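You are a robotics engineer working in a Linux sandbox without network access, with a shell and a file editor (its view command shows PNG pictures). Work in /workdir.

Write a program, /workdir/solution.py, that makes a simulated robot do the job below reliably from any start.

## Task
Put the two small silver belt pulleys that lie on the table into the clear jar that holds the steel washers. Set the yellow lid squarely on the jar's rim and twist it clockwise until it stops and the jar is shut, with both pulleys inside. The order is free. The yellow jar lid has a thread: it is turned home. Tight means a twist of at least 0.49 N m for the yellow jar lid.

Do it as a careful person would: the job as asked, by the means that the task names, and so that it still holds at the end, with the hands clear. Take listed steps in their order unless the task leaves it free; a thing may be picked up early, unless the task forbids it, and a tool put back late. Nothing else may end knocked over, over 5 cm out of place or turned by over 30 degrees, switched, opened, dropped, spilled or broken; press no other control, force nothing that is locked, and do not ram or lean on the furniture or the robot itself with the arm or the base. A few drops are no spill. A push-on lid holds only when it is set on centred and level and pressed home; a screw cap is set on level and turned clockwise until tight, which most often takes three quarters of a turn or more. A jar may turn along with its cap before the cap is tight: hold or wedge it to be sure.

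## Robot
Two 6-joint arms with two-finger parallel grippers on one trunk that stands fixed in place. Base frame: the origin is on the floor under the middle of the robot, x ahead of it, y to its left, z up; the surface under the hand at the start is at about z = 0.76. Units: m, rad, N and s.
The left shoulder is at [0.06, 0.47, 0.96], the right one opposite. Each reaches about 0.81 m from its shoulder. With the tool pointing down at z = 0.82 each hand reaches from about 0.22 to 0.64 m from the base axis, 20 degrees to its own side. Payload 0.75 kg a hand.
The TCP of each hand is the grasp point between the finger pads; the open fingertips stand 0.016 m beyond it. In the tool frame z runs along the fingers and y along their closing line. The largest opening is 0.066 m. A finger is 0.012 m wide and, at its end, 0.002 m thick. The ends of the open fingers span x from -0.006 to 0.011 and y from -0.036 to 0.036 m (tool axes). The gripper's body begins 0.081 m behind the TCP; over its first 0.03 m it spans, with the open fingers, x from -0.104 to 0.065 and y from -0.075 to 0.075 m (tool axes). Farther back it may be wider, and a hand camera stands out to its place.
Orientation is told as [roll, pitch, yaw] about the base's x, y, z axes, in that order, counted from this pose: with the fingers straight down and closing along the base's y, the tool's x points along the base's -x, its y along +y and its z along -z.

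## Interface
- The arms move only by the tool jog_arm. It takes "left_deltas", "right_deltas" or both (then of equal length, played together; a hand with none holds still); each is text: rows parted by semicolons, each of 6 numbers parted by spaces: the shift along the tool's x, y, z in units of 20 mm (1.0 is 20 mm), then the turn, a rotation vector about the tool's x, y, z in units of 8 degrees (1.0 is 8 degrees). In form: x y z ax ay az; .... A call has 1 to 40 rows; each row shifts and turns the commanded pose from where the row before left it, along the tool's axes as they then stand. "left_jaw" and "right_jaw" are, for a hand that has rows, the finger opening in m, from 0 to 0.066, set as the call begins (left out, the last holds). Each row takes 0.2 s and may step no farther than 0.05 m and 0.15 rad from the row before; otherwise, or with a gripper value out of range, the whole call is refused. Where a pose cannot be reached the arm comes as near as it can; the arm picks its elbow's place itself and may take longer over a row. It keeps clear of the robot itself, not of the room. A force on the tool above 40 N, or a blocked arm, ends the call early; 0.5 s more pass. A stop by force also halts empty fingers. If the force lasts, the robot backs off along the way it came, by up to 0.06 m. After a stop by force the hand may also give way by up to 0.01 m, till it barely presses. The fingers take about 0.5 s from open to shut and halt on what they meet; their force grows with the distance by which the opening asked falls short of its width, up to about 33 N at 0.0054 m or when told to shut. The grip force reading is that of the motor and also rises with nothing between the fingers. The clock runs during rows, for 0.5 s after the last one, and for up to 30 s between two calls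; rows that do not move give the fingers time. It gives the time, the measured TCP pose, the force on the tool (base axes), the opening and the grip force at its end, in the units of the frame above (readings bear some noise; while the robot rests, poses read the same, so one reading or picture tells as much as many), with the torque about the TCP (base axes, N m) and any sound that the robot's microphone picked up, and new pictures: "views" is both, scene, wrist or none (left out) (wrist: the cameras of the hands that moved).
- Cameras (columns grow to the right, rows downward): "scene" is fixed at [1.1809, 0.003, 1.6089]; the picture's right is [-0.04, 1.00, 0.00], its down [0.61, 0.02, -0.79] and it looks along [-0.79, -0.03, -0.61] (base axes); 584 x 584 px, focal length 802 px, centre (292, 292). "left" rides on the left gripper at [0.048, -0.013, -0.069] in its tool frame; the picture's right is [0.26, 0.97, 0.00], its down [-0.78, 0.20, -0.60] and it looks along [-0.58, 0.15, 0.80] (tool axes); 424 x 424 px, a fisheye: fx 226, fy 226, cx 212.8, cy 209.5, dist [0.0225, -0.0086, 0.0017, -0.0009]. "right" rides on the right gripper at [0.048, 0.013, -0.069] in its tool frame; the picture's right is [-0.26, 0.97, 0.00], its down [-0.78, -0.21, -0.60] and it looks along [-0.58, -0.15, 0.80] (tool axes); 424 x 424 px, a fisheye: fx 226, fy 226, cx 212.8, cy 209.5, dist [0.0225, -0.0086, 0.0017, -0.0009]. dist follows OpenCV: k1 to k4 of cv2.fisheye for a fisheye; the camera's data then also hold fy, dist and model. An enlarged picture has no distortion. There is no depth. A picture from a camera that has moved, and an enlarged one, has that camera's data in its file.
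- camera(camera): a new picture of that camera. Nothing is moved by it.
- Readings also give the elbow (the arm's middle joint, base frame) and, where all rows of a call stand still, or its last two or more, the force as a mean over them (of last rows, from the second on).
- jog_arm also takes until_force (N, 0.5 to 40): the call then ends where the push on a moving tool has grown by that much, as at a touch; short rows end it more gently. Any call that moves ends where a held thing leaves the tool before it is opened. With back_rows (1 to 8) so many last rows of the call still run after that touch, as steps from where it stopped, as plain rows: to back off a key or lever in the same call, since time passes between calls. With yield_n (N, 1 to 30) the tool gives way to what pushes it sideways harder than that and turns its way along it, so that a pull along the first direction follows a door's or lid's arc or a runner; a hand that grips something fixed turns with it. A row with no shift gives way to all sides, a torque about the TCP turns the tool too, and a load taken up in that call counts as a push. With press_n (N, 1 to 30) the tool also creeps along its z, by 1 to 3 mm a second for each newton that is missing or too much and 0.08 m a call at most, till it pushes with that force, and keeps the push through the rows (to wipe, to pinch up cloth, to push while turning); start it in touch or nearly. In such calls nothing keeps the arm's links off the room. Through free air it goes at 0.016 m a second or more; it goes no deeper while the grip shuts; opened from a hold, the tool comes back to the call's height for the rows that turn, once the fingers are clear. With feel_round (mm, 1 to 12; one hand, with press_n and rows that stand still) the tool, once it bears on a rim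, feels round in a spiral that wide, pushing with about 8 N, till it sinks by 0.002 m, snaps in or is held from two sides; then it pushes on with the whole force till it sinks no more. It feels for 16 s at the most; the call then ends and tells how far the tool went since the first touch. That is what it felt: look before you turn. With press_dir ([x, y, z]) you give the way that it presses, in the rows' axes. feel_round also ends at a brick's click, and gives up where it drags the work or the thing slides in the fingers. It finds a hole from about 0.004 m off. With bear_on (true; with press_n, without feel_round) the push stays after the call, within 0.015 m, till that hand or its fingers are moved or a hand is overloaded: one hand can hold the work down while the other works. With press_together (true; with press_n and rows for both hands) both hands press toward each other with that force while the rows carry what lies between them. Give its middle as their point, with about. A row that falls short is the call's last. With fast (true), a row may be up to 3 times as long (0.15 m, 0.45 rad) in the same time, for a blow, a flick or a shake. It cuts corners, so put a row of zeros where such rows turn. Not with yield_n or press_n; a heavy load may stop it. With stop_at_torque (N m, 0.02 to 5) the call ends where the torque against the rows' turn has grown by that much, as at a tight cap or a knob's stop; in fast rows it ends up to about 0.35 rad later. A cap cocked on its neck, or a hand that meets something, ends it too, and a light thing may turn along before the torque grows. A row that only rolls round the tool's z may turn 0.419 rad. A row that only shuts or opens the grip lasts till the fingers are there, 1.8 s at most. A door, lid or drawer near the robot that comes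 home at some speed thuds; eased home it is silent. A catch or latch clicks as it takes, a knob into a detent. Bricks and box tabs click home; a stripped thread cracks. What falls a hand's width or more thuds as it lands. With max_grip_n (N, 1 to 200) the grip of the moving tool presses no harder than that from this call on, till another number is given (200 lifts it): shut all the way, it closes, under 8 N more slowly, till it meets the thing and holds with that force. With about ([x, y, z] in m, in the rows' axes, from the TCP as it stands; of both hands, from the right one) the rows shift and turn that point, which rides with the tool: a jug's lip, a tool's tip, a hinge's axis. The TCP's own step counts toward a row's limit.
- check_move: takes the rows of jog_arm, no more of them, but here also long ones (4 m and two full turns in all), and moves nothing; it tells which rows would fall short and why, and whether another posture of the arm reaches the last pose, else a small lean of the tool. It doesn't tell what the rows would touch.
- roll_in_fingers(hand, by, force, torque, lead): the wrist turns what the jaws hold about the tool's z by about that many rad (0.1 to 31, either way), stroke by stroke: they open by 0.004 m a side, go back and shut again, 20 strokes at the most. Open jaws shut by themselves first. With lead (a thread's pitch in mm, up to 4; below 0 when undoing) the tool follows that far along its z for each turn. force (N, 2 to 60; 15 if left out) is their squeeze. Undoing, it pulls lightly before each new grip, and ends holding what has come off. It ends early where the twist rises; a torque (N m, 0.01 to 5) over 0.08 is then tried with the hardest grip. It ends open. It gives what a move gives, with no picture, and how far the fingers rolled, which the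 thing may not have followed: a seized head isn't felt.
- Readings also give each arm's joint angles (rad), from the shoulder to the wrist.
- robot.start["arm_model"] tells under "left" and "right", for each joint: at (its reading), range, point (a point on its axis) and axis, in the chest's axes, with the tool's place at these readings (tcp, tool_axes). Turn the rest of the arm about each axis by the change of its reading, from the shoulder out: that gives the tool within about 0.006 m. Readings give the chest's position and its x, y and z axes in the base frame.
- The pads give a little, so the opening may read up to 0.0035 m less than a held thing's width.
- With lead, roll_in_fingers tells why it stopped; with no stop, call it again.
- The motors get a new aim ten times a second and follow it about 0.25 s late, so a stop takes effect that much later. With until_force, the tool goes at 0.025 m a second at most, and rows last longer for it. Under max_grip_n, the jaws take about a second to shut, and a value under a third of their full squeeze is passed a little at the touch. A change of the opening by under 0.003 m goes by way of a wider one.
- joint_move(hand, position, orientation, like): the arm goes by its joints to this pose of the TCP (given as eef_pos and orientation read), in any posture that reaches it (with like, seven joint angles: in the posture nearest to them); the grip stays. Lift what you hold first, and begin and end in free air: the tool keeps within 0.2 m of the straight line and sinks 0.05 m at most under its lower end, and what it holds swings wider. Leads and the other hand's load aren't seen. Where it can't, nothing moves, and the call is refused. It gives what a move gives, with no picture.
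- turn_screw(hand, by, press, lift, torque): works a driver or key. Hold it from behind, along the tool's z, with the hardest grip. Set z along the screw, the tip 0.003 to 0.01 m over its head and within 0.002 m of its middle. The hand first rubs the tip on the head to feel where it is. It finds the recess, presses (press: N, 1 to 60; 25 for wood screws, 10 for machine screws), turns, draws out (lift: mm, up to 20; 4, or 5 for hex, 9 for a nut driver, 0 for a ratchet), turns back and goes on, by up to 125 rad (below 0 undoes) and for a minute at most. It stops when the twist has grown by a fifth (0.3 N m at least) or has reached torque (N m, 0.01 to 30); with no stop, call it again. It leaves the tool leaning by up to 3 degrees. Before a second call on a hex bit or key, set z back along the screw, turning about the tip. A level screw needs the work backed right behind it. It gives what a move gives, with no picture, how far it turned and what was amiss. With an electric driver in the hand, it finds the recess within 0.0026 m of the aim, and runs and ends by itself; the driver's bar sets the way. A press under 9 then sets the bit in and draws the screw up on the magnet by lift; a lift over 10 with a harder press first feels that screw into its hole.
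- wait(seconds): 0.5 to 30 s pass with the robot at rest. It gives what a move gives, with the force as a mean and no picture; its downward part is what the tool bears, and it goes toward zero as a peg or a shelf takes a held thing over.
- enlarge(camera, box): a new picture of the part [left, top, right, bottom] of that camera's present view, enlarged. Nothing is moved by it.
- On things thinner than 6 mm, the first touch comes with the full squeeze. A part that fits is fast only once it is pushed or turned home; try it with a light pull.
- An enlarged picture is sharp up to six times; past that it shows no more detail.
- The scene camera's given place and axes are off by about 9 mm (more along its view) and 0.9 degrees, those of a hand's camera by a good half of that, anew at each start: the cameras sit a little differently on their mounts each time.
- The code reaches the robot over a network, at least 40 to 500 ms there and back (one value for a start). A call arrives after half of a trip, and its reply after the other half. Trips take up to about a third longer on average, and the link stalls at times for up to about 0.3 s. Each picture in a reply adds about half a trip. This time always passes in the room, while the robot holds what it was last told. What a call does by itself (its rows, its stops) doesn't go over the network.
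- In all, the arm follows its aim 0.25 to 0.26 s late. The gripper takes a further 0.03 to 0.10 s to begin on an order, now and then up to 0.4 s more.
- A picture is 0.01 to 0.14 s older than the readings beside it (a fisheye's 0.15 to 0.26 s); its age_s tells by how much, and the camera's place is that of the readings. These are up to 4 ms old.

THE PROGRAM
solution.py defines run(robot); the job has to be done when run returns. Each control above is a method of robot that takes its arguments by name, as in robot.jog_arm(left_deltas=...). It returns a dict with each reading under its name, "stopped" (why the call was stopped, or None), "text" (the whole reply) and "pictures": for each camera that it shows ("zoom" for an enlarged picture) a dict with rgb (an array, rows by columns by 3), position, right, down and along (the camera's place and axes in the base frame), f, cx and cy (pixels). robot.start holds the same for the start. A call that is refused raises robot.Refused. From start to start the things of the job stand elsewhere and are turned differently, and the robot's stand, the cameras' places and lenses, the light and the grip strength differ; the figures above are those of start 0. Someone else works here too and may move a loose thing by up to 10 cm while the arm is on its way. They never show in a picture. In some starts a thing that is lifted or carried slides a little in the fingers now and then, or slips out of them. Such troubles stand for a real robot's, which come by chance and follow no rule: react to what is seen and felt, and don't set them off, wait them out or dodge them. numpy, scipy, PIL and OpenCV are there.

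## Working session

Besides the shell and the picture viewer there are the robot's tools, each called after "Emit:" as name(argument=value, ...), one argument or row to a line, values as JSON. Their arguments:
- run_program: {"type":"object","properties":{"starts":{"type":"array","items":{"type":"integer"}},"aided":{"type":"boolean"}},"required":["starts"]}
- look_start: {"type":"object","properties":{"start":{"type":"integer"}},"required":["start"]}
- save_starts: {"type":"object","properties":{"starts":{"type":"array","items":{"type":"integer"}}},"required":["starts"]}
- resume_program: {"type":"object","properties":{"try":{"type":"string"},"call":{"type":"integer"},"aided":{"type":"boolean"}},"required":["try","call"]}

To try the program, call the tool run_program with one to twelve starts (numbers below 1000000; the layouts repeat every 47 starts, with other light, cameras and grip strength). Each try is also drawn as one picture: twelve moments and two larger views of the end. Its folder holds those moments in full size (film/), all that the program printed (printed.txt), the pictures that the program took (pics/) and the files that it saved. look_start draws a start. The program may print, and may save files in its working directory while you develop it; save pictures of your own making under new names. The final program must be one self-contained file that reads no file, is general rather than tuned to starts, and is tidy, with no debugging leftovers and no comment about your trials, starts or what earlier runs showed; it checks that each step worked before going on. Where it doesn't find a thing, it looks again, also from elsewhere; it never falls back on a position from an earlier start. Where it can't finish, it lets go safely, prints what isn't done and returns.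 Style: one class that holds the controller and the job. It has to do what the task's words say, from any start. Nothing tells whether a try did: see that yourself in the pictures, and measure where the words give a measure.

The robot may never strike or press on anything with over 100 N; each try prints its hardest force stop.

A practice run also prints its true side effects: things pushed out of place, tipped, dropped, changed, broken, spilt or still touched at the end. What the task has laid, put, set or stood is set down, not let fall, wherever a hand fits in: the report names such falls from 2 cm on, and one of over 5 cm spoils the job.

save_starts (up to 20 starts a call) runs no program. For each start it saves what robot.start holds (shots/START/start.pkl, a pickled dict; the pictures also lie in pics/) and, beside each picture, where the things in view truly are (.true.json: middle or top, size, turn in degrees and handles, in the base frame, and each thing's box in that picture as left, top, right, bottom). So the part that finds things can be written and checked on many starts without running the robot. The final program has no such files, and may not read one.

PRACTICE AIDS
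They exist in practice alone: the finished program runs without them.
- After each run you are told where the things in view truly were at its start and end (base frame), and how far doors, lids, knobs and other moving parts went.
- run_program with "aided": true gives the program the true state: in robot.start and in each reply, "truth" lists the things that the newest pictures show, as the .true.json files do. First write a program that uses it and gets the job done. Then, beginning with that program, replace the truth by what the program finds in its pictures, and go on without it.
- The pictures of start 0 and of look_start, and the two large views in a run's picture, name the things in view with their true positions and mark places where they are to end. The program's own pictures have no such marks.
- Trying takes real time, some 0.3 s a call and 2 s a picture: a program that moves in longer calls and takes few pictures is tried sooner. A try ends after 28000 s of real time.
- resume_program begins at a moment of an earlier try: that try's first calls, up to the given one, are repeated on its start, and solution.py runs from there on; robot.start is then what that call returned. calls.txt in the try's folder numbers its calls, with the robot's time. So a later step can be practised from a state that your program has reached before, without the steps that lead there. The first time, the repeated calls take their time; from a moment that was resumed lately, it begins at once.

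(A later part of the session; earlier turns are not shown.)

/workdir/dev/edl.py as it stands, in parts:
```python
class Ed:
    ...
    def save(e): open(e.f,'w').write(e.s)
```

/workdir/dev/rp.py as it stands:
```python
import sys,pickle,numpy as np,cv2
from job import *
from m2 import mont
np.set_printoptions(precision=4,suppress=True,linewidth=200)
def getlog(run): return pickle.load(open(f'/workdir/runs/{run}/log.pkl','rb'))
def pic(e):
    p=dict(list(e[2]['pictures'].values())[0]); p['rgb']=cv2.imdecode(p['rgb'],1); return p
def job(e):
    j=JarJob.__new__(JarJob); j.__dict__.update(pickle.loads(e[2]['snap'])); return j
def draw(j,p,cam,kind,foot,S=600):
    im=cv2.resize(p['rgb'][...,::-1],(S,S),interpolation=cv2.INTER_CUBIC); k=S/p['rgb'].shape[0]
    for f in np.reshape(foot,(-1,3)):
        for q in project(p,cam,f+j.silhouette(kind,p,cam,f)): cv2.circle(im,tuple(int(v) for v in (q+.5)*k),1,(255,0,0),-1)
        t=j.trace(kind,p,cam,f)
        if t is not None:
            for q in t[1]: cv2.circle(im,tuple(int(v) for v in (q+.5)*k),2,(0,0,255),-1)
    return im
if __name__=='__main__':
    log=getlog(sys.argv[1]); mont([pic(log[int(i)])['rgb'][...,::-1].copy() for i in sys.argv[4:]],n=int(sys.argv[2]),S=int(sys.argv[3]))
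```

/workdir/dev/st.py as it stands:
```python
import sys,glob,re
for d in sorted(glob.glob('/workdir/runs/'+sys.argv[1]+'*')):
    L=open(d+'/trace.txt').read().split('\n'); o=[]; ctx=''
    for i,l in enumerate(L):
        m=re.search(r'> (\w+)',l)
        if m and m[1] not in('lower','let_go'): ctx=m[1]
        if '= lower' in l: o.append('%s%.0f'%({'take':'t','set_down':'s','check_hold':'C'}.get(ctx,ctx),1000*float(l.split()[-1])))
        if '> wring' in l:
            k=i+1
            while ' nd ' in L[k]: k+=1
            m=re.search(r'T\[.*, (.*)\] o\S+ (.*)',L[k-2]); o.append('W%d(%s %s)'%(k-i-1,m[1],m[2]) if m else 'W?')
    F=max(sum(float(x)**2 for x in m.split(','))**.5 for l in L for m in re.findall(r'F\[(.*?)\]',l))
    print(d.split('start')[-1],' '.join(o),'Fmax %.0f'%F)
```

```bash
cd /workdir/dev; sed -n 481,1100p job.py
```

```text
        noise, warp = np.hypot(0.5, 0.008 * size), np.zeros(6)
        for width in (0.35 * size + 2, 0.12 * size + 2, 0.06 * size + 2):
            offsets = np.arange(-width - 0.15 * size, width + 0.15 * size, 0.2)
            lines = (expected + terms @ warp.reshape(3, 2))[:, None] + offsets[:, None] * normal[:, None]
            colours = sample(picture["rgb"], lines)
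            level = colours.min(2) if kind == "pulley" else colours[..., 1] - colours[..., 2]
            order, blur = (2, max(0.22 * size, 4)) if kind == "jar" else (1, 5)
            response = -2 * blur ** order * gaussian_filter1d(level, blur, order=order, mode="nearest")
            if kind in ("lid", "capped jar"):
                yellow = grey_closing(gaussian_filter1d(yellowness(colours), 4), (1, int(size) + 1))
                inside, outside = (np.roll(yellow, steps, 1) for steps in (18, -18))
                response *= (3 - 4 * outside / inside.clip(0.05, 0.28)).clip(0, 1)
            lines, response = lines[:, np.abs(offsets) < width], response[:, np.abs(offsets) < width]
            best, strength = response.argmax(1), response.max(1)
            found = lines[np.arange(len(best)), best]
            good = (best > 0) & (best < response.shape[1] - 1) & (strength > max(5, np.median(strength) / 5))
            good &= ((found > 4) & (found < np.array(picture["rgb"].shape[1::-1]) - 5)).all(1)
            miss = ((found - expected) * normal).sum(1)
            for slack in np.geomspace(width, noise, 8):
                weight = good / (1 + ((miss - basis @ warp) / slack) ** 2) ** 2 / noise ** 2
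                warp = np.linalg.solve(basis.T * weight @ basis + stiffness, basis.T * weight @ miss)
        good &= np.abs(miss - basis @ warp) < 2 * noise
        if good.mean() < 0.55 or np.abs(warp[2:]).max() > 0.2 or size < 6:
            return None
        return points[good], found[good], normal[good]

    def measure(self, hand, name, picture, foot, moved=False):
        """Refines the filter by a thing's outline in a hand's picture; moved lets it be anywhere.
        An outline that glare or shade has put somewhat out of shape counts for less."""
        kind = self.kind[name]
        traced = self.trace(kind, picture, self.camera(hand), foot)
        if traced is None:
            return False
        points, found, normal = traced
        spokes, ones = found - found.mean(0), np.ones(len(found))
        size = np.linalg.norm(spokes, axis=1).mean()
        basis = np.c_[ones, normal * size, normal * spokes, normal * spokes[:, ::-1]]
        shared = np.c_[0.4 * ones, normal * np.hypot(0.3, 0.00025 * size / SIZE[kind][0])]
        noise = np.diag(ones * (0.6 ** 2 + (0.012 * size) ** 2)) + shared @ shared.T

        def misfit(guess):
            pixels = project(picture, self.camera(hand, guess[:15]), guess[15:] + points)
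            return whiten @ ((pixels - found) * normal).sum(1)

        before = self.state.copy(), self.cov.copy()
        usual = 0.025 if kind == "capped jar" else 0.002
        if moved:
            self.assume(name, foot)
        for slack in [usual] if moved else [usual, 0.04]:
            whiten = np.linalg.inv(np.linalg.cholesky(noise + slack ** 2 * basis[:, 1:] @ basis[:, 1:].T))
            whiten = np.linalg.qr(whiten @ basis)[0].T @ whiten
            if self.absorb(np.r_[self.part[hand], self.part[name]], misfit):
                return True
        self.state, self.cov = before
        return False

    def enlarge(self, source, kind, picture, camera, foot):
        rim = project(picture, camera, foot + self.silhouette(kind, picture, camera, foot))
        full = picture["rgb"].shape[0]
        half = int(np.clip(0.8 * np.ptp(rim, axis=0).max(), full / 12, full / 4))
        left, top = (int(v) - half for v in rim.mean(0).clip(half, full - half))
        box = [left, top, left + 2 * half, top + 2 * half]
        return self.robot.enlarge(camera=source, box=box)["pictures"]["zoom"]

    def candidates(self, name, picture, camera, centre, reach):
        """Places for a thing, leaving out the other pulley and whatever shines inside the jar."""
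        places = self.search(self.kind[name], picture, camera, centre, reach)
        if name in PULLEYS:
            for other in set(PULLEYS) & set(self.standing) - {name}:
                gap = min(0.03, apart(self.value(other), self.value(name)) / 2) if name in self.standing else 0.015
                places = [foot for foot in places if apart(foot, self.value(other)) > gap]
            if "jar" in self.standing:
                places = [foot for foot in places
                          if apart(foot + np.outer([0, 0.02], unit(camera[0] - foot)), self.value("jar")).min() > 0.028]
        return places

    def overview(self):
        """Looks through the scene camera for the things whose place isn't known."""
        picture = self.robot.camera(camera="scene")["pictures"]["scene"]
        camera = given_camera(picture)
        line = camera[1][:, 2]
        centre = camera[0] + line * (TABLE - camera[0][2]) / line[2]
        for name in [name for name in self.kind if name not in self.standing and name not in self.done]:
            known = [self.value(other) for other in self.standing]
            centre, reach = (np.mean(known, 0), 0.55) if known else (centre, 0.9)
            for foot in self.candidates(name, picture, camera, centre, reach):
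                if foot[0] > DECK[0] and self.distance(self.nearest_hand(foot), foot) < 0.8:
                    close_up = self.enlarge("scene", self.kind[name], picture, camera, foot)
                    if self.trace(self.kind[name], close_up, camera, foot) is not None:
                        self.assume(name, foot)
                        self.standing[name] = False
                        break

    def look(self, hand, target):
        """Measures all things that a hand's camera shows, the target closely; tells if it saw that."""
        picture = self.robot.camera(camera=hand)["pictures"][hand]
        index = self.part[hand][:9]
        self.cov[index, index] += np.square([0.0002] * 3 + [0.001] * 3 + [0.0002] * 3)
        for name in sorted({target, *self.standing}, key=lambda n: (n in PULLEYS, n not in self.standing, n != target)):
            camera, last = self.camera(hand), self.value(name)
            if name != target and apart(last, camera[0]) > 1.3 * (camera[0][2] - TABLE):
                continue
            places = self.candidates(name, picture, camera, last, 0.14)
            for foot in sorted(places, key=lambda place: apart(place, last))[:5]:
                view = self.enlarge(hand, self.kind[name], picture, camera, foot) if name == target else picture
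                elsewhere = name == target or apart(foot, last) > 0.015
                if self.measure(hand, name, view, foot) or elsewhere and self.measure(hand, name, view, foot, True):
                    self.standing[name] = True
                    break
            else:
                if name == target:
                    self.standing.pop(name, None)
        return target in self.standing

    def look_from_above(self, hand, name, height, aside, axes):
        """Looks for a thing where it is taken to be, leaning out from these axes as little as will do."""
        place = self.value(name)
        for lean in np.radians(range(0, 61, 5)):
            rot = turn(-lean * attitude(self.bearing(hand, place), 0)[:, 1]) @ axes
            pos = np.r_[(place + rot @ (aside - UP * (height - TABLE - 0.04)))[:2], height]
            if self.posture(hand, pos, rot) is not None:
                self.park(self.other(hand))
                self.travel(hand, pos, rot)
                return self.look(hand, name)
        return False

    def glance(self, hand, name, height, spin):
        """Looks down on a thing from above cruising height; spin takes the camera round to one side."""
        axes = attitude(self.bearing(hand, self.value(name)) + spin, 0)
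        return self.look_from_above(hand, name, CRUISE + height, (0.035 * abs(spin), -0.028 * spin, 0), axes)

    def guesses(self, name):
        """Where to look for a thing: where it was, where the scene camera sees it, then all around."""
        last = self.value(name)
        if last.any():
            yield last
        for hand in HANDS:
            self.park(hand)
        self.overview()
        if name in self.standing:
            yield self.value(name)
        known = [last] if last.any() else [self.value(other) for other in self.standing]
        places = [np.array([x, y, TABLE]) for x in (0.3, 0.44, 0.58) for y in np.linspace(-0.84, 0.84, 13)]
        if known:
            places = sorted(places, key=lambda place: apart(place, np.mean(known, 0)))[:12]
        yield from sorted(places, key=lambda place: self.nearest_hand(place) != self.nearest_hand(places[0]))

    def locate(self, name):
        """Tells where a thing stands, after finding it with a hand's camera if need be."""
        if self.standing.get(name):
            return self.value(name)
        for place in self.guesses(name):
            hand = self.nearest_hand(place)
            self.assume(name, np.r_[place[:2], TABLE])
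            if self.glance(hand, name, 0.06, self.detour):
                self.survey(hand, name)
                return self.value(name)
        raise RuntimeError("the %s is nowhere to be seen" % name)

    def survey(self, hand, name):
        """At a hand's first use, learns its errors from several views of a thing."""
        if hand not in self.surveyed:
            for height, spin in ((0.09, 0), (0.03, -0.9), (0.01, 0.9)):
                if self.glance(hand, name, height, spin) and spin:
                    self.surveyed.add(hand)

    def inspect(self, hand, name):
        if not any(self.glance(hand, name, 0.02, spin) for spin in (0, -0.9, 0.9)):
            raise RuntimeError("lost sight of the " + name)

    def require_sight(self, hand, name, shift):
        """Looks at a thing closely; it must be there, within shift of where it was."""
        last = self.value(name) - self.tool(hand)[0]
        if not self.look(hand, name):
            raise RuntimeError("lost sight of the " + name)
        if apart(self.value(name) - self.tool(hand)[0], last) > shift:
            raise RuntimeError("the %s has moved" % name)

    # ---- handling ----

    def clearance(self, pos, rot, opening, ignore):
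        """The gap that the hand leaves to the things and to the deck, coming down to this pose."""
        share = np.linspace(0, 1, 9)[:, None]
        points = [(1 - share) * [-0.004 + 0.015 * u, side * (opening / 2 + 0.003 * v), 0.016]
                  + share * [-0.036 + 0.06 * u, side * (opening / 2 + 0.042 * v), -0.081]
                  for u, v, side in itertools.product((0, 0.5, 1), (0, 1), (-1, 1))]
        points.append(np.mgrid[-0.104:0.065:8j, -0.075:0.075:7j, -0.11:-0.081:2j].reshape(3, -1).T)
        points.append(np.mgrid[0.03:0.07:3j, -0.033:0.033:4j, -0.07:-0.055:2j].reshape(3, -1).T)
        points = pos + np.vstack(points) @ rot.T
        gaps = [np.maximum(points[:, 0] - DECK[0], points[:, 2] - DECK[1]).min()]
        for name in set(self.standing) - set(ignore):
            radius, height = SIZE[self.kind[name]]
            gaps.append(np.maximum(apart(points, self.value(name)) - radius, points[:, 2] - TABLE - height).min())
        return min(gaps)

    def grip_place(self, name, foot, rot):
        """Where the TCP is when it holds a thing that stands at foot."""
        below, depth = HOLD[self.kind[name]]
        height = SIZE[self.kind[name]][1] - below + 0.005 * np.linalg.norm(rot[:2, 2])
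        return foot + UP * height - depth * rot[:, 2]

    def plan_grip(self, hand, name, goal=None):
        """Tool axes with which a thing can be taken without touching others, and put at goal."""
        feet = [self.value(name)] + ([] if goal is None else [goal])
        bearing = self.bearing(hand, max(feet, key=lambda foot: apart(foot, self.shoulder[hand])))
        opening, options = OPENING[self.kind[name]], []
        for spin, lean in itertools.product(np.radians(range(-120, 121, 15)), np.radians(range(-20, 56, 5))):
            rot = attitude(bearing + spin, lean)
            places = [self.grip_place(name, foot, rot) for foot in feet]
            gap = min(self.clearance(pos, rot, opening, ignore) for pos, ignore in zip(places, ([name], [name, "jar"])))
            options.append((abs(lean) + 0.15 * abs(spin - self.detour) + 60 * max(0, 0.014 - gap), rot, places))
        for _, rot, places in sorted(options, key=lambda option: option[0]):
            places += [np.r_[pos[:2], CRUISE + 0.02] for pos in places]
            if all(self.posture(hand, pos, rot) is not None for pos in places[::-1]):
                return rot
        raise RuntimeError("the %s is out of the %s hand's reach" % (name, hand))

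    def elbow_room(self, jar, foot):
        """How far a jar stands from the place where the hand's body is when it takes a thing at foot."""
        inward = (self.shoulder[self.nearest_hand(jar, foot)] - foot) * LEVEL
        slant = 0.5 * max(np.linalg.norm(inward) - PLUMB_REACH, 0)
        return apart(foot + np.outer([0.06, 0.06 + slant], unit(inward)), jar).min()

    def free_spot(self, name, suits):
        """A near place for a thing, with a clear way there, whose distances from the shoulders suit.
        It keeps to the area between the places where things were seen, which is surely bare table."""
        foot, shares = self.value(name), np.linspace(0, 1, 25)[:, None, None]
        spots = foot + np.mgrid[-0.25:0.25:0.005, -0.25:0.25:0.005, :1].reshape(3, -1).T
        distances = np.array([apart(spots, self.shoulder[hand]) for hand in HANDS])
        farthest = np.maximum(distances, [[self.distance(hand, foot)] for hand in HANDS]).min(0)
        good = suits(distances) & (farthest <= max(SLANT_REACH, farthest.min())) & (spots[:, 0] > DECK[0] + 0.08)
        others = {other: self.value(other) for other in self.standing if other != name}
        for place in others.values():
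            gaps = apart(foot + shares * (spots - foot), place)
            good &= (gaps[-1] > 0.075) & ((gaps.min(0) > min(0.07, gaps[0, 0] - 0.001)) | (name != "jar"))
        area = cv2.convexHull(np.float32([place[:2] * 1000 for place in [foot, *others.values(), *self.cleared]]))

        def cost(spot):
            return apart(spot, foot) + 2 * max(0.005 - cv2.pointPolygonTest(area, spot[:2] * 1000, True) / 1000, 0)

        for spot in sorted(spots[good], key=cost):
            pairs = [(spot, place) for place in others.values()] if name == "jar" else [(self.value("jar"), spot)]
            if all(self.elbow_room(*pair) > 0.07 for pair in pairs):
                return spot
        raise RuntimeError("there is no free place for the %s within reach" % name)

    @staticmethod
    def other(hand):
        return HANDS[hand == HANDS[0]]

    def distance(self, hand, *places):
        return apart(places, self.shoulder[hand]).max()

    def nearest_hand(self, *places):
        return min(HANDS, key=lambda hand: self.distance(hand, *places))

    def require_grip(self, hand, kind):
        if not -0.008 < self.reading[hand + "_opening"] - 2 * OUTLINE[kind][-1][0] < 0.006:
            raise RuntimeError("the %s hand has no proper grip on the %s" % (hand, kind))

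    def take(self, hand, name, rot):
        """Comes down on a thing, looking once more on the way, and grips it."""
        pos = self.grip_place(name, self.value(name), rot)
        self.travel(hand, np.r_[pos[:2], CRUISE], rot, jaw=OPENING[self.kind[name]])
        self.move(hand, pos + 0.034 * UP, rot)
        self.require_sight(hand, name, 0.005)
        if self.lower(hand, self.grip_place(name, self.value(name), rot)) > 0.004:
            raise RuntimeError("the fingers can't get down round the " + name)
        pos, rot = self.tool(hand)
        foot = self.value(name)
        self.held[hand] = Hold(name, rot.T @ (foot - pos) * [1, 0, 1], rot, foot)
        self.cleared.append(foot)
        del self.standing[name]
        if name == "jar" and self.home is None:
            self.home = foot
        self.jog(hand, rest=5, jaw=0.0)
        self.require_grip(hand, self.kind[name])

    def fetch(self, hand, name, goal=None):
        self.survey(hand, name)
        self.inspect(hand, name)
        self.take(hand, name, self.plan_grip(hand, name, goal))

    def check_hold(self, hand):
        """Measures how the lid sits in the fingers, for it may have slid."""
        hold, (pos, rot) = self.held[hand], self.tool(hand)
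        self.require_grip(hand, "lid")
        self.assume(hold.name, pos + rot @ hold.offset, [0.004] * 3)
        if self.measure(hand, hold.name, self.robot.camera(camera=hand)["pictures"][hand], self.value(hold.name)):
            pos, rot = self.tool(hand)
            self.held[hand] = hold._replace(offset=rot.T @ (self.value(hold.name) - pos))
            return True
        return False

    def let_go(self, hand, opening):
        hold = self.held[hand]
        if hold.name == "jar":
            self.excess = turn_vector(turn(UP * self.excess) @ hold.rot @ self.tool(hand)[1].T)[2]
        self.held[hand] = None
        self.jog(hand, rest=5, jaw=opening)

    def set_down(self, hand, foot, height):
        """Carries the held thing to a place at this height above the table, and stands it there.
        A jar that has turned along with its lid is turned back."""
        hold = self.held[hand]
        rot = turn(UP * self.excess) @ hold.rot if "thread" in self.done else hold.rot
        pos = foot - rot @ hold.offset
        if self.tool(hand)[0][2] > pos[2] + 0.004 or apart(self.tool(hand)[0], pos) > 0.01:
            self.travel(hand, pos + height * UP, rot)
            self.move(hand, pos + 0.011 * UP, rot, step=0.015)
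            if self.lower(hand, pos - 0.02 * UP) < 0.004:
                raise RuntimeError("nothing bears the " + hold.name)
        self.assume(hold.name, foot)
        self.standing[hold.name] = False
        self.let_go(hand, OPENING[self.kind[hold.name]])
        self.rise(hand)

    def shift(self, name, spot):
        hand = self.nearest_hand(self.value(name), spot)
        self.fetch(hand, name, spot)
        self.set_down(hand, spot, 0.018 if name == "jar" else 0.12)
        self.inspect(hand, name)

    def bring_jar_near(self):
        """Stands the jar out of the way, where a hand can turn its lid from straight above."""
        self.shift("jar", self.free_spot("jar", lambda distances: distances.min(0) < PLUMB_REACH - 0.012))

    def carrier(self, name):
        """The hand that can bring a thing to the jar. If need be, the other hand passes the thing
        over first, or the jar makes room."""
        jar, foot = self.locate("jar"), self.locate(name)
        giver, taker = self.nearest_hand(foot), self.nearest_hand(jar)
        if giver != taker and min(self.distance(giver, jar), self.distance(taker, foot)) > SLANT_REACH:
            self.shift(name, self.free_spot(name, lambda distances: distances.max(0) < SLANT_REACH - 0.035))
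        elif self.elbow_room(jar, foot) < 0.05:
            self.locate("lid")
            self.bring_jar_near()
        return self.nearest_hand(self.value("jar"), self.value(name))

    def recover(self):
        """Puts back whatever the hands still hold, and takes them out of the way."""
        for hand, hold in self.held.items():
            if hold:
                self.jog(hand, rest=3)
                if self.reading[hand + "_opening"] > 0.008:
                    self.set_down(hand, hold.origin, 0.05 if hold.name == "jar" else 0.12)
                else:
                    self.assume(hold.name, np.r_[self.tool(hand)[0][:2], TABLE])
                    self.let_go(hand, 0.02)
        for hand in HANDS:
            self.park(hand)

    # ---- the job ----

    def prepare(self):
        self.overview()
        for hand in HANDS:
            self.park(hand)
            self.fit_mount(hand, [self.robot.start["pictures"][hand], self.robot.camera(camera=hand)["pictures"][hand]])

    def stow(self, name):
        """Takes a pulley into the jar's neck, as deep as the fingers fit, and lets go of it there.
        The fingers shut again before they leave, or they would wedge in the neck."""
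        hand = self.carrier(name)
        self.fetch(hand, name)
        self.inspect(hand, "jar")
        middle = self.held[hand].offset + self.held[hand].rot.T @ UP * 0.008
        for lean in np.radians(range(0, 61, 5)):
            rot = attitude(self.bearing(hand, self.value("jar")), lean)
            offset = UP * (0.095 + 0.012 * lean ** 2) + 0.005 * rot[:, 2] * LEVEL - rot @ middle
            if self.posture(hand, self.value("jar") + offset + 0.055 * UP, rot) is not None:
                break
        self.travel(hand, self.value("jar") + offset + 0.05 * UP, rot)
        self.move(hand, self.value("jar") + offset + 0.024 * UP, rot)
        self.require_sight(hand, "jar", 0.006)
        if self.lower(hand, self.value("jar") + offset) > 0.006:
            raise RuntimeError("the %s doesn't enter the jar" % name)
        self.require_grip(hand, "pulley")
        for jaw in (self.reading[hand + "_opening"] + 0.006, 0.004):
            self.jog(hand, rest=5, jaw=jaw)
        if self.reading[hand + "_opening"] > 0.008:
            raise RuntimeError("the %s sticks in the fingers" % name)
        self.held[hand] = None
        self.done.add(name)
        self.rise(hand)

    def slip_on(self, hand):
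        """Hooks one side of the tilted lid over the neck, draws it across and levels it, so that
        the narrow play between the two needn't be hit. Tells how high above its seat the lid ends."""
        _, offset, rot, _ = self.held[hand]
        rim = self.value("jar") + SIZE["jar"][1] * UP
        hinge = unit((rim - self.shoulder[hand]) * LEVEL)

        def place(aside, up, tilt=HOOK):
            return rim + aside * np.cross(hinge, UP) + up * UP - turn(tilt * hinge) @ rot @ offset

        for up in (0.034, 0.018):
            self.move(hand, place(0.003, up), turn(HOOK * hinge) @ rot)
        self.lower(hand, place(0.003, -0.002))
        for _ in range(3):
            self.nudge(hand, place(-0.002, 0), down=0.0015)
        for tilt in HOOK * np.array([0.75, 0.5, 0.25, 0, 0]):
            spin = turn_vector(self.tool(hand)[1].T @ turn(tilt * hinge) @ rot)
            self.nudge(hand, place(0, 0, tilt), down=0.0015, spin=spin)
        return self.lower(hand, place(0, SEAT - SIZE["jar"][1] - 0.012, 0)) - 0.012

    def cap(self):
        """Sets the lid on the jar's neck; it must slide down to the thread."""
        self.locate("lid")
        jar = self.locate("jar")
        if self.distance(self.nearest_hand(jar), jar) > PLUMB_REACH:
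            self.bring_jar_near()
        hand = self.carrier("lid")
        self.fetch(hand, "lid", self.value("jar") + SEAT * UP)
        if not self.look_from_above(hand, "jar", CRUISE, (-0.045, 0, 0.03), self.held[hand].rot):
            raise RuntimeError("lost sight of the jar")
        if not self.check_hold(hand):
            raise RuntimeError("the lid sits askew in the fingers")
        if not -0.007 < self.slip_on(hand) < 0.013:
            raise RuntimeError("the lid doesn't sit squarely on the jar")
        self.let_go(hand, OPEN)
        self.kind["jar"], self.excess = "capped jar", -THREAD
        self.done.add("lid")
        self.assume("jar", self.value("jar"), (0.005, 0.005, 0.002))
        self.rise(hand)

    def take_capped(self, spin):
        """Grips the lid on the jar from straight above; tells with which hand."""
        hand = self.nearest_hand(self.locate("jar"))
        self.survey(hand, "jar")
        self.inspect(hand, "jar")
        self.take(hand, "jar", attitude(self.bearing(hand, self.value("jar")), 0) @ turn(UP * spin))
        return hand

    def thread(self):
        """Runs the lid down its thread under a light push, until the jar turns along."""
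        hand = self.take_capped(-2.8)
        foot = self.held[hand].origin
        self.nudge(hand, foot, down=0.007)
        for _ in range(14):
            self.nudge(hand, foot, down=0.0002, spin=0.35 * UP)
        self.nudge(hand, down=-0.007)
        self.require_grip(hand, "lid")

    def offer(self, hand):
        """Lifts the jar by its lid to where the other hand can come at it level; tells that hand's axes."""
        foot = MEETING * [1, np.sign(self.shoulder[hand][1]), 1]
        bearing = self.bearing(self.other(hand), foot)
        pos = foot + UP * self.held[hand].offset[2]
        rots = [attitude(bearing + spin, 0) for spin in (0, np.pi)]
        self.travel(hand, pos, max(rots, key=lambda rot: self.roll_to(hand, pos, rot)))
        self.require_grip(hand, "lid")
        self.assume("jar", foot + self.tool(hand)[0] - pos, (0.008, 0.008, 0.005))
        return attitude(bearing, np.pi / 2)

    def hold_jar(self, holder, level):
        """Brings the open fingers round the offered jar, looking at it on the way, and grips it."""
        def place(back, up=0.0):
            return self.value("jar") + (0.036 + up) * UP - back * level[:, 2]

        for back, up in ((0.11, 0.04), (0.09, 0.07), (0.14, 0.06)):
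            self.swing_to(holder, self.posture(holder, place(back, up), level, pitch=-0.8))
            if self.look(holder, "jar"):
                break
        else:
            raise RuntimeError("the %s hand doesn't see the jar" % holder)
        for back in (0.075, 0.05):
            self.move(holder, place(back), level, step=0.012, jaw=OPEN)
            self.look(holder, "jar")
        self.move(holder, place(0), level, step=0.012)
        self.jog(holder, rest=5, jaw=0.0)
        self.require_grip(holder, "capped jar")

    def wring(self, hand, holder):
        """Turns the lid in small steps until both hands feel that it is tight.
        Where the fingers keep slipping round, a somewhat smaller margin will do."""
        twists = [0.0]
        while np.mean(twists[-2:]) < TIGHT - 0.0022 * len(twists):
            if len(twists) > 60:
                raise RuntimeError("the lid doesn't get tight")
            if abs(self.joints[hand][5]) > 2.9:
                self.jog(holder, rest=5, jaw=OPEN)
                self.nudge(hand, spin=-1.5 * UP)
                self.jog(holder, rest=5, jaw=0.0)
                twists.append(0.0)
            self.nudge(hand, spin=(0.07 if twists[-1] < 0.35 else 0.03) * UP)
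            twists.append((self.reading[hand + "_wrist_torque"][2] - self.reading[holder + "_wrist_torque"][2]) / 2)
        self.nudge(hand, spin=-0.06 * UP)

    def tighten(self):
        hand = next((hand for hand in HANDS if self.held[hand]), None) or self.take_capped(1 + self.excess / 2)
        holder = self.other(hand)
        level = self.offer(hand)
        try:
            self.hold_jar(holder, level)
            self.wring(hand, holder)
            self.done.add("tight")
        finally:
            self.standing.pop("jar", None)
            self.jog(holder, rest=5, jaw=OPEN)
            self.move(holder, self.tool(holder)[0] - 0.13 * level[:, 2] + 0.015 * UP)
            self.park(holder)
        self.check_hold(hand)
        self.set_down(hand, self.held[hand].origin, 0.05)

    def put_back(self):
        if apart(self.locate("jar"), self.home) > 0.03:
            self.shift("jar", self.home)

    def attempt(self, name, step):
        """Tries a step from several sides, tidying up after each failure; tells if it is done."""
        for detour in (0, 0.5, -0.5, 1, -1):
            self.detour = detour
            try:
                if detour:
                    self.recover()
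                if name not in self.done:
                    step()
                    self.done.add(name)
                break
            except (RuntimeError, self.robot.Refused) as trouble:
                print("Trouble:", trouble)
        return name in self.done

    def run(self):
        steps = [("ready", self.prepare, "the arms aren't ready"),
                 (PULLEYS[0], lambda: self.stow(PULLEYS[0]), "the first pulley isn't in the jar"),
                 (PULLEYS[1], lambda: self.stow(PULLEYS[1]), "the second pulley isn't in the jar"),
                 ("lid", self.cap, "the lid isn't on the jar"),
                 ("thread", self.thread, "the lid isn't screwed down"),
                 ("tight", self.tighten, "the lid isn't tight"),
                 ("home", self.put_back, "the jar isn't seen standing in its place")]
        for name, step, _ in steps:
            if not self.attempt(name, step):
                break
        self.attempt("clear", self.recover)
        lacks = [lack for name, _, lack in steps if name not in self.done]
        print("Not done: " + "; ".join(lacks) if lacks else "Done: both pulleys are in the jar and its lid is tight.")


def run(robot):
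    JarJob(robot).run()
```

View /workdir/runs/027_start137/film.png

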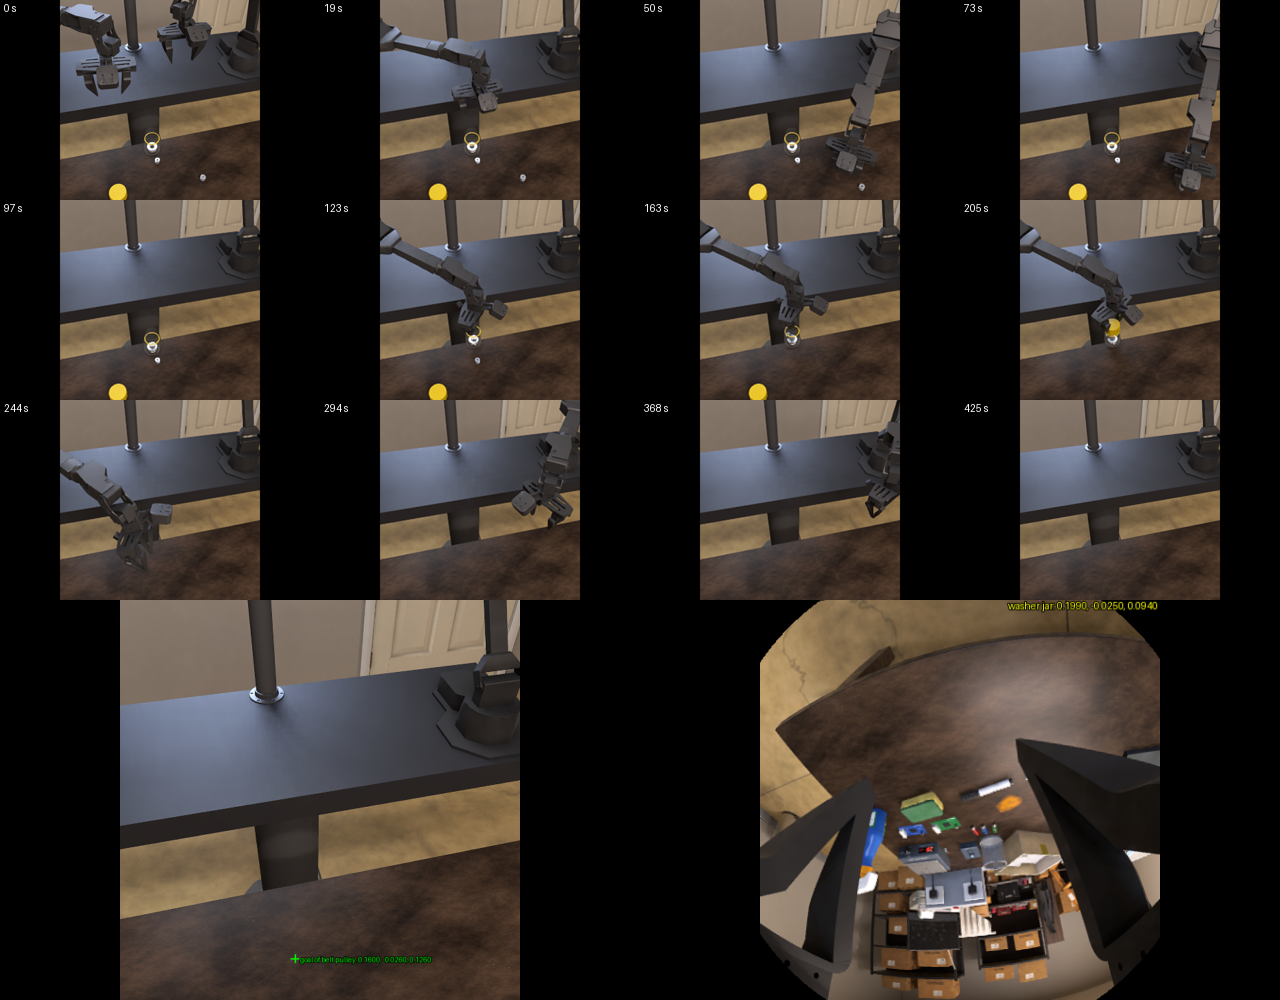

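```bash
cd /workdir; sed -n 186,196p runs/027_start137/calls.txt | cut -c1-400; ls runs/027_start137/film runs/027_start137/pics | head -70; cd dev; python3 st.py 027; cat fv.py
```

```text
186 202.1 s jog_arm
187 203.0 s jog_arm
188 203.8 s jog_arm
189 204.6 s jog_arm
190 205.5 s jog_arm
191 207.3 s jog_arm
192 208.9 s jog_arm
193 210.6 s jog_arm
194 210.7 s camera
195 213.4 s jog_arm
196 213.5 s camera
runs/027_start137/film:
00_0s.png
01_19s.png
02_50s.png
03_73s.png
04_97s.png
05_123s.png
06_163s.png
07_205s.png
08_244s.png
09_294s.png
10_368s.png
11_425s.png

runs/027_start137/pics:
000_left.json
000_left.png
000_right.json
000_right.png
000_scene.json
000_scene.png
001_scene.json
001_scene.png
002_zoom.json
002_zoom.png
003_zoom.json
003_zoom.png
004_zoom.json
004_zoom.png
005_zoom.json
005_zoom.png
009_left.json
009_left.png
012_right.json
012_right.png
015_right.json
015_right.png
016_zoom.json
016_zoom.png
018_right.json
018_right.png
019_zoom.json
019_zoom.png
021_right.json
021_right.png
023_zoom.json
023_zoom.png
025_right.json
025_right.png
026_zoom.json
026_zoom.png
033_left.json
033_left.png
034_zoom.json
034_zoom.png
037_left.json
037_left.png
038_zoom.json
038_zoom.png
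040_left.json
040_left.png
041_zoom.json
041_zoom.png
044_left.json
044_left.png
045_zoom.json
045_zoom.png
047_left.json
047_left.png
048_zoom.json
136 t0 s20 t-1 t1 t1 t0 t-1 C0 C12 t-0 W11(0.93 -0.73) s16 t0 s20 Fmax 25
137 t0 t-1 t-1 s20 t0 t-1 t-0 C0 C12 Fmax 28
138 t-1 t0 t-1 t-0 t-0 C0 C12 t-0 W14(0.87 -0.68) s17 Fmax 28
139 t-1 t-1 t0 t-0 t-1 C-0 C12 t-0 W20(0.81 -0.73) s17 Fmax 23
140 t-1 t-1 t-0 t-0 t-0 s21 t-1 s20 t-0 C1 C14 t-2 W18(0.85 -0.78) s17 t0 s18 Fmax 29
141 t-0 t1 t1 t0 t1 C-1 C11 t-1 W19(0.79 -0.76) s17 Fmax 30
142 t-0 t-1 t-1 t-0 t-1 C-0 C12 t-2 W10(0.85 -0.76) s17 Fmax 27
143 t0 t1 t-3 t-1 t-0 t-1 s20 t0 C-1 C12 t-0 W13(0.91 -0.74) s17 t-0 s18 Fmax 26
144 t-1 t0 t1 t-0 t-3 C-0 C11 t0 W10(0.84 -0.76) s17 Fmax 28
145 t-2 t-0 t-0 t-0 t-1 C-0 C12 t-1 W23(0.79 -0.72) s17 Fmax 26
146 t-2 t-2 t0 t1 t-1 s18 t-1 C-0 C13 t-0 W12(0.88 -0.76) s17 t-1 s20 Fmax 31
176 t-1 t-0 t1 t-1 t-0 C1 C12 t-1 W10(0.91 -0.79) s17 Fmax 26
import sys
from rp import *
ims=[]
for a in sys.argv[3:]:
    run,i,name=a.split(':'); log=getlog(run); i=int(i); k=i
    while log[k][0]!='camera': k-=1
    j=job(log[k]); h=log[k][1]['camera']; name={'1':PULLEYS[0],'2':PULLEYS[1]}.get(name,name); cam=j.camera(h); p=pic(log[k])
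    c=sorted(j.candidates(name,p,cam,j.value(name),0.14),key=lambda f:apart(f,j.value(name))); print(a,j.value(name),c)
    f=c[0] if c else j.value(name)
    ims.append(draw(j,p,cam,j.kind[name],f))
    ims.append(draw(j,pic(log[k+1]),cam,j.kind[name],f) if log[k+1][0]=='enlarge' else np.dstack([(yellowness(p['rgb'])*500).clip(0,255).astype(np.uint8)]*3))
mont(ims,n=int(sys.argv[1]),S=int(sys.argv[2]))
```

```bash
cd /workdir/dev; python3 -c "
from PIL import Image
a=Image.open('../runs/027_start137/film/07_205s.png'); b=Image.open('../runs/027_start137/film/06_163s.png'); c=Image.open('../runs/027_start137/film/04_97s.png'); print(a.size)
W=a.size[0]
box=tuple(int(v*W/200) for v in (60,90,130,160))
m=Image.new('RGB',(1500,500))
for i,x in enumerate((c,b,a)): m.paste(x.crop(box).resize((500,500),Image.LANCZOS),(500*i,0))
m.save('m.png')
"; cat wrap.py; grep -n "let_go right 0.066\|let_go left 0.066" -A3 ../runs/02[4-7]_*/trace.txt | grep -A2 "0.8[5-6][0-9]*\] z.*o0.066" | cut -c1-200 | head -60
```

```text
(640, 400)


import pickle, traceback
np.set_printoptions(precision=4, suppress=True, linewidth=250)
LOGF = open('trace.txt', 'w')
def note(*a): print(*a, file=LOGF, flush=True)
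class Proxy:
    def __init__(s, robot):
        s.r = robot; s.start = robot.start; s.Refused = robot.Refused; s.log = [('start', {}, s.strip(robot.start))]; s.j = None
    def strip(s, o):
        o = dict(o); o['pictures'] = {c: dict(p, rgb=cv2.imencode('.png', p['rgb'])[1]) for c, p in o.get('pictures', {}).items()}; return o
    def __getattr__(s, n):
        def f(**k):
            o = getattr(s.r, n)(**k); e = s.strip(o); j = s.j
            if n == 'camera': e['snap'] = pickle.dumps({a: v for a, v in j.__dict__.items() if a not in ('robot', 'reading', 'held')})
            s.log.append((n, k, e))
            t = [l for l in o['text'].split('\n') if not l.startswith(('time', 'left_', 'right_', 'chest')) and 'joints allow' not in l]
            if t and n not in ('camera', 'enlarge'): note('   ##', len(s.log) - 1, t)
            return o
        return f
class Traced(JarJob):
    def tag(s): return '%3d %5.1f' % (len(s.robot.log) - 1, s.reading['time'])
    def tr(s, names=('yellow jar lid', 'washer jar', 'belt pulley'), cam='scene'):
        if s.robot.start.get('truth'):
            o = s.robot.camera(camera=cam)
            note('      TRUTH', *['%s %s y%d t%d |' % (t['name'].split()[-1], t['centre'], t['yaw'], t['tilt']) for t in sorted(o['truth'], key=lambda t: t['name']) if t['name'] in names])
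    def st(s, h):
        r = s.reading; p, R = s.tool(h)
        return '%s z%s F%s T%s o%.4f' % (p, np.round(np.degrees(R[:2, 2]), 1), r[h + '_wrist_force'], r[h + '_wrist_torque'], r[h + '_opening'])
    def move(s, hand, pos, rot=None, **k):
        try: return JarJob.move(s, hand, pos, rot, **k)
        finally: note(s.tag(), '   mv', hand[0], 'err', np.round((s.tool(hand)[0] - pos) * 1000, 1), s.st(hand))
    def nudge(s, hand, toward=None, *a, **k):
        try: return JarJob.nudge(s, hand, toward, *a, **k)
        finally: note(s.tag(), '   nd', hand[0], '' if toward is None else np.round((s.tool(hand)[0] - toward) * 1000, 1), 'lag %.1f' % (1000 * (s.read_pose(hand)[0][2] - s.command[hand][0][2])), s.st(hand), s.reading[s.other(hand) + '_wrist_torque'][2])
    def look(s, hand, target):
        s.target = target
        try: return JarJob.look(s, hand, target)
        finally: s.target = None
    def measure(s, hand, name, picture, foot, moved=False):
        b = s.value(name) - s.tool(hand)[0]; ok = JarJob.measure(s, hand, name, picture, foot, moved)
        note(s.tag(), '   see', hand[0], name, 'fish' if 'model' in picture else 'zoom', 'MOVED' * moved, ok, s.value(name) if ok else foot, 'rel', np.round((s.value(name) - s.tool(hand)[0] - b) * 1000, 1)); return ok
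def traced(n):
    def f(s, *a, **k):
        note(s.tag(), '>', n, *[x for x in a if isinstance(x, (str, float, list)) and len(str(x)) < 80 or isinstance(x, np.ndarray) and x.ndim == 1])
        if n in TRUTH_BEFORE: s.tr()
        try: r = getattr(JarJob, n)(s, *a, **k)
        except Exception as e: note(s.tag(), '!!', n, repr(e)); raise
        if n == 'plan_grip': note('      plan z', r[:, 2], 'x', r[:, 0])
        if n == 'overview': note('      found', {x: s.value(x) for x in s.standing})
        if n == 'survey': note('      errors', np.round(s.value(a[0]) * 1000))
        if n in ('take', 'let_go', 'hold_jar'): note('      ', s.st(a[0]))
        if n in ('lower', 'check_hold', 'free_spot'): note('      =', n, r)
        if n in TRUTH_AFTER: s.tr()
        return r
    return f
TRUTH_AFTER = ('take', 'let_go', 'thread', 'offer', 'hold_jar', 'wring')
TRUTH_BEFORE = ('recover',)
for n in 'stow cap fetch take let_go survey overview locate plan_grip thread tighten hold_jar shift recover set_down screw lower offer check_hold free_spot put_back wring'.split():
    if hasattr(JarJob, n): setattr(Traced, n, traced(n))
def run(robot):
    p = Proxy(robot); j = p.j = Traced(p)
    try:
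        j.run(); extra(j)
    except Exception:
        note(traceback.format_exc()); print(traceback.format_exc()[-400:])
    finally: pickle.dump(p.log, open('log.pkl', 'wb'))
def extra(j): pass
../runs/024_start100/trace.txt-193-       [0.3332 0.0085 0.8567] z[3.  4.6] F[-7.3, -13.2, -0.4] T[0.39, -0.11, 0.05] o0.0660
../runs/024_start100/trace.txt-194-141 173.9    mv r err [-0.5 -1.3 -2.1] [0.3327 0.0072 0.9029] z[2.7 4.3] F[-1.4, -0.8, -9.3] T[0.31, -0.28, 0.01] o0.0660
../runs/024_start100/trace.txt-195-141 173.9 > thread
--
../runs/024_start101/trace.txt-281-       [ 0.5136 -0.6499  0.8535] z[-0.5  0.3] F[3.6, -0.7, 0.7] T[0.0, 0.24, 0.01] o0.0660
../runs/024_start101/trace.txt-282-202 282.1    mv r err [-0.5 -0.4 -2.9] [ 0.5131 -0.6503  0.9021] z[-0.4  0.6] F[5.2, -1.9, -7.1] T[-0.24, -0.31, -0.01] o0.0660
../runs/024_start101/trace.txt-283-202 282.1 > put_back
--
../runs/024_start102/trace.txt-171-       [0.5803 0.5345 0.8523] z[19.6  0.7] F[-3.8, -2.4, 2.2] T[0.13, -0.32, -0.03] o0.0660
../runs/024_start102/trace.txt-172-118 115.0    mv l err [-0.9  1.5  0.5] [0.5795 0.536  0.9055] z[19.6  0.6] F[1.3, 0.1, -9.4] T[-0.04, -0.39, -0.03] o0.0660
../runs/024_start102/trace.txt-173-119 116.6    mv l err [-0.8 -0.  -0.6] [0.5826 0.5358 0.9244] z[0.2 0.2] F[-21.9, -1.5, -2.5] T[-0.08, -0.38, -0.04] o0.0660
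--
../runs/024_start102/trace.txt-232-       [0.5824 0.5356 0.8641] z[28.8  6.5] F[-0.3, -0.4, 2.5] T[-0.08, -0.01, 0.03] o0.0660
../runs/024_start102/trace.txt-233-165 156.5    mv l err [-0.5 -0.9  0.4] [0.5819 0.5347 0.9054] z[28.8  6.1] F[1.2, -1.0, -8.7] T[0.06, -0.34, -0.08] o0.0660
../runs/024_start102/trace.txt-234-165 156.5 > thread
--
../runs/024_start102/trace.txt-322-       [0.5833 0.5359 0.8507] z[ 0.2 -0.7] F[-15.3, -1.3, 0.6] T[0.18, -0.35, -0.07] o0.0660
../runs/024_start102/trace.txt-323-246 249.3    mv l err [-0.   1.3 -2.2] [0.5833 0.5373 0.9028] z[ 0.1 -0.9] F[0.2, 1.0, -8.9] T[-0.02, -0.37, -0.04] o0.0660
../runs/024_start102/trace.txt-324-246 249.3 > put_back
--
../runs/024_start102/trace.txt-364-       [0.6571 0.501  0.8552] z[19.5  0.1] F[-7.4, -1.0, 2.1] T[0.1, -0.39, -0.03] o0.0661
../runs/024_start102/trace.txt-365-274 276.2    mv l err [-0.4  0.3 -0.7] [0.6567 0.5013 0.9043] z[19.5  0.2] F[1.1, -0.8, -8.2] T[-0.08, -0.37, 0.01] o0.0661
../runs/024_start102/trace.txt-366-275 277.5    mv l err [-1.5  1.  -2. ] [0.6355 0.5008 0.923 ] z[10.   0.6] F[-24.9, -1.0, -4.2] T[-0.1, -0.33, -0.05] o0.0661
--
../runs/024_start104/trace.txt-282-       [ 0.3245 -0.0499  0.8589] z[-0.6  0.9] F[-0.4, -1.3, 0.1] T[-0.18, -0.04, 0.02] o0.0661
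../runs/024_start104/trace.txt-283-254 224.3    mv r err [-0.2 -0.2 -1.2] [ 0.3242 -0.0501  0.9038] z[-0.8  0.7] F[1.0, 0.9, -8.3] T[0.35, -0.08, 0.04] o0.0661
../runs/024_start104/trace.txt-284-254 224.3 > thread
--
../runs/024_start105/trace.txt-186-       [0.4896 0.7259 0.8565] z[10.2  0.3] F[3.6, 3.1, 0.4] T[-0.11, 0.32, -0.04] o0.0662
../runs/024_start105/trace.txt-187-133 161.8    mv l err [-0.6  1.3 -2.9] [0.489  0.7272 0.9021] z[10.2  0.3] F[-3.4, -1.4, -9.7] T[0.14, -0.35, -0.01] o0.0662
../runs/024_start105/trace.txt-188-133 161.8 > thread
--
../runs/024_start106/trace.txt-404-       [ 0.4305 -0.0951  0.8521] z[0.3 0.1] F[-1.3, -2.3, 1.9] T[0.25, -0.11, 0.0] o0.0660
../runs/024_start106/trace.txt-405-306 421.8    mv r err [-0.6  0.3 -4.1] [ 0.4299 -0.0948  0.9009] z[0.1 0.1] F[2.5, 0.7, -7.8] T[0.22, -0.2, -0.02] o0.0660
../runs/024_start106/trace.txt-406-306 421.8 > put_back
--
../runs/024_start107/trace.txt-176-       [0.3823 0.0536 0.8513] z[ 0.5 -0.9] F[8.9, -11.9, -1.2] T[-0.01, 0.07, 0.0] o0.0661
../runs/024_start107/trace.txt-177-162 159.7    mv l err [-1.4 -0.4 -4.2] [0.3809 0.0532 0.9008] z[ 0.1 -0.8] F[-0.7, 0.9, -9.3] T[-0.41, -0.13, 0.02] o0.0661
../runs/024_start107/trace.txt-178-163 160.7    mv l err [-0.  -1.5 -1.7] [0.3822 0.0522 0.9233] z[-0.1 -0.1] F[-1.5, 3.6, -9.6] T[-0.42, -0.15, 0.0] o0.0661
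--
../runs/024_start107/trace.txt-318-       [0.3841 0.0505 0.8521] z[ 0.9 -0.2] F[-1.3, 0.8, 3.0] T[0.17, 0.19, 0.0] o0.0660
../runs/024_start107/trace.txt-319-282 295.8    mv l err [-1.1 -0.3 -4.8] [0.383  0.0502 0.9002] z[ 0.7 -0.1] F[-0.6, 1.6, -8.8] T[-0.45, -0.21, -0.05] o0.0660
../runs/024_start107/trace.txt-320-282 295.8 > put_back
--
../runs/024_start108/trace.txt-454-       [0.5806 0.5273 0.8505] z[0.1 0.4] F[3.1, 0.6, 1.2] T[-0.08, 0.04, 0.0] o0.0660
../runs/024_start108/trace.txt-455-329 363.5    mv l err [ 0.5 -2.2 -1. ] [0.5811 0.5251 0.904 ] z[-0.1  0.4] F[-4.9, -0.5, -8.8] T[-0.01, -0.42, -0.01] o0.0660
../runs/024_start108/trace.txt-456-329 363.5 > put_back
--
../runs/025_start112/trace.txt-152-       [0.3946 0.0692 0.8518] z[ 12.7 -13.9] F[-7.6, 9.3, 0.3] T[-0.21, -0.25, -0.01] o0.0660
../runs/025_start112/trace.txt-153-114 108.1    mv l err [-1.2 -1.5 -0.8] [0.3934 0.0676 0.9042] z[ 12.3 -13.8] F[-1.3, 2.0, -9.4] T[-0.21, -0.25, -0.02] o0.0660
../runs/025_start112/trace.txt-154-115 109.7    mv l err [ 0.6  0.8 -2.9] [0.397  0.0677 0.9221] z[-0.1  0.1] F[-16.7, 19.4, -4.4] T[-0.21, -0.21, 0.01] o0.0660
--
../runs/025_start112/trace.txt-304-       [0.3961 0.0581 0.8509] z[-0.2  0.4] F[-0.1, -1.0, 0.5] T[0.02, -0.07, -0.06] o0.0661
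../runs/025_start112/trace.txt-305-251 257.0    mv l err [ 0.6 -0.3 -2.1] [0.3966 0.0578 0.9029] z[-0.3  0.5] F[-1.7, 2.1, -8.3] T[-0.29, -0.16, 0.02] o0.0661
../runs/025_start112/trace.txt-306-251 257.0 > put_back
--
../runs/025_start112/trace.txt-347-       [0.4613 0.0135 0.8555] z[ 12.1 -15. ] F[4.4, -4.7, 0.8] T[0.27, 0.19, 0.0] o0.0660
../runs/025_start112/trace.txt-348-280 285.1    mv l err [ 0.1  1.  -2.3] [0.4614 0.0145 0.9027] z[ 12.  -14.8] F[-2.8, 1.1, -10.1] T[-0.27, -0.21, 0.01] o0.0660
../runs/025_start112/trace.txt-349-281 286.3    mv l err [-0.7 -0.1 -2.8] [0.4393 0.0362 0.9222] z[  9.7 -11.1] F[18.4, -19.3, -0.1] T[-0.27, -0.14, 0.03] o0.0660
--
```

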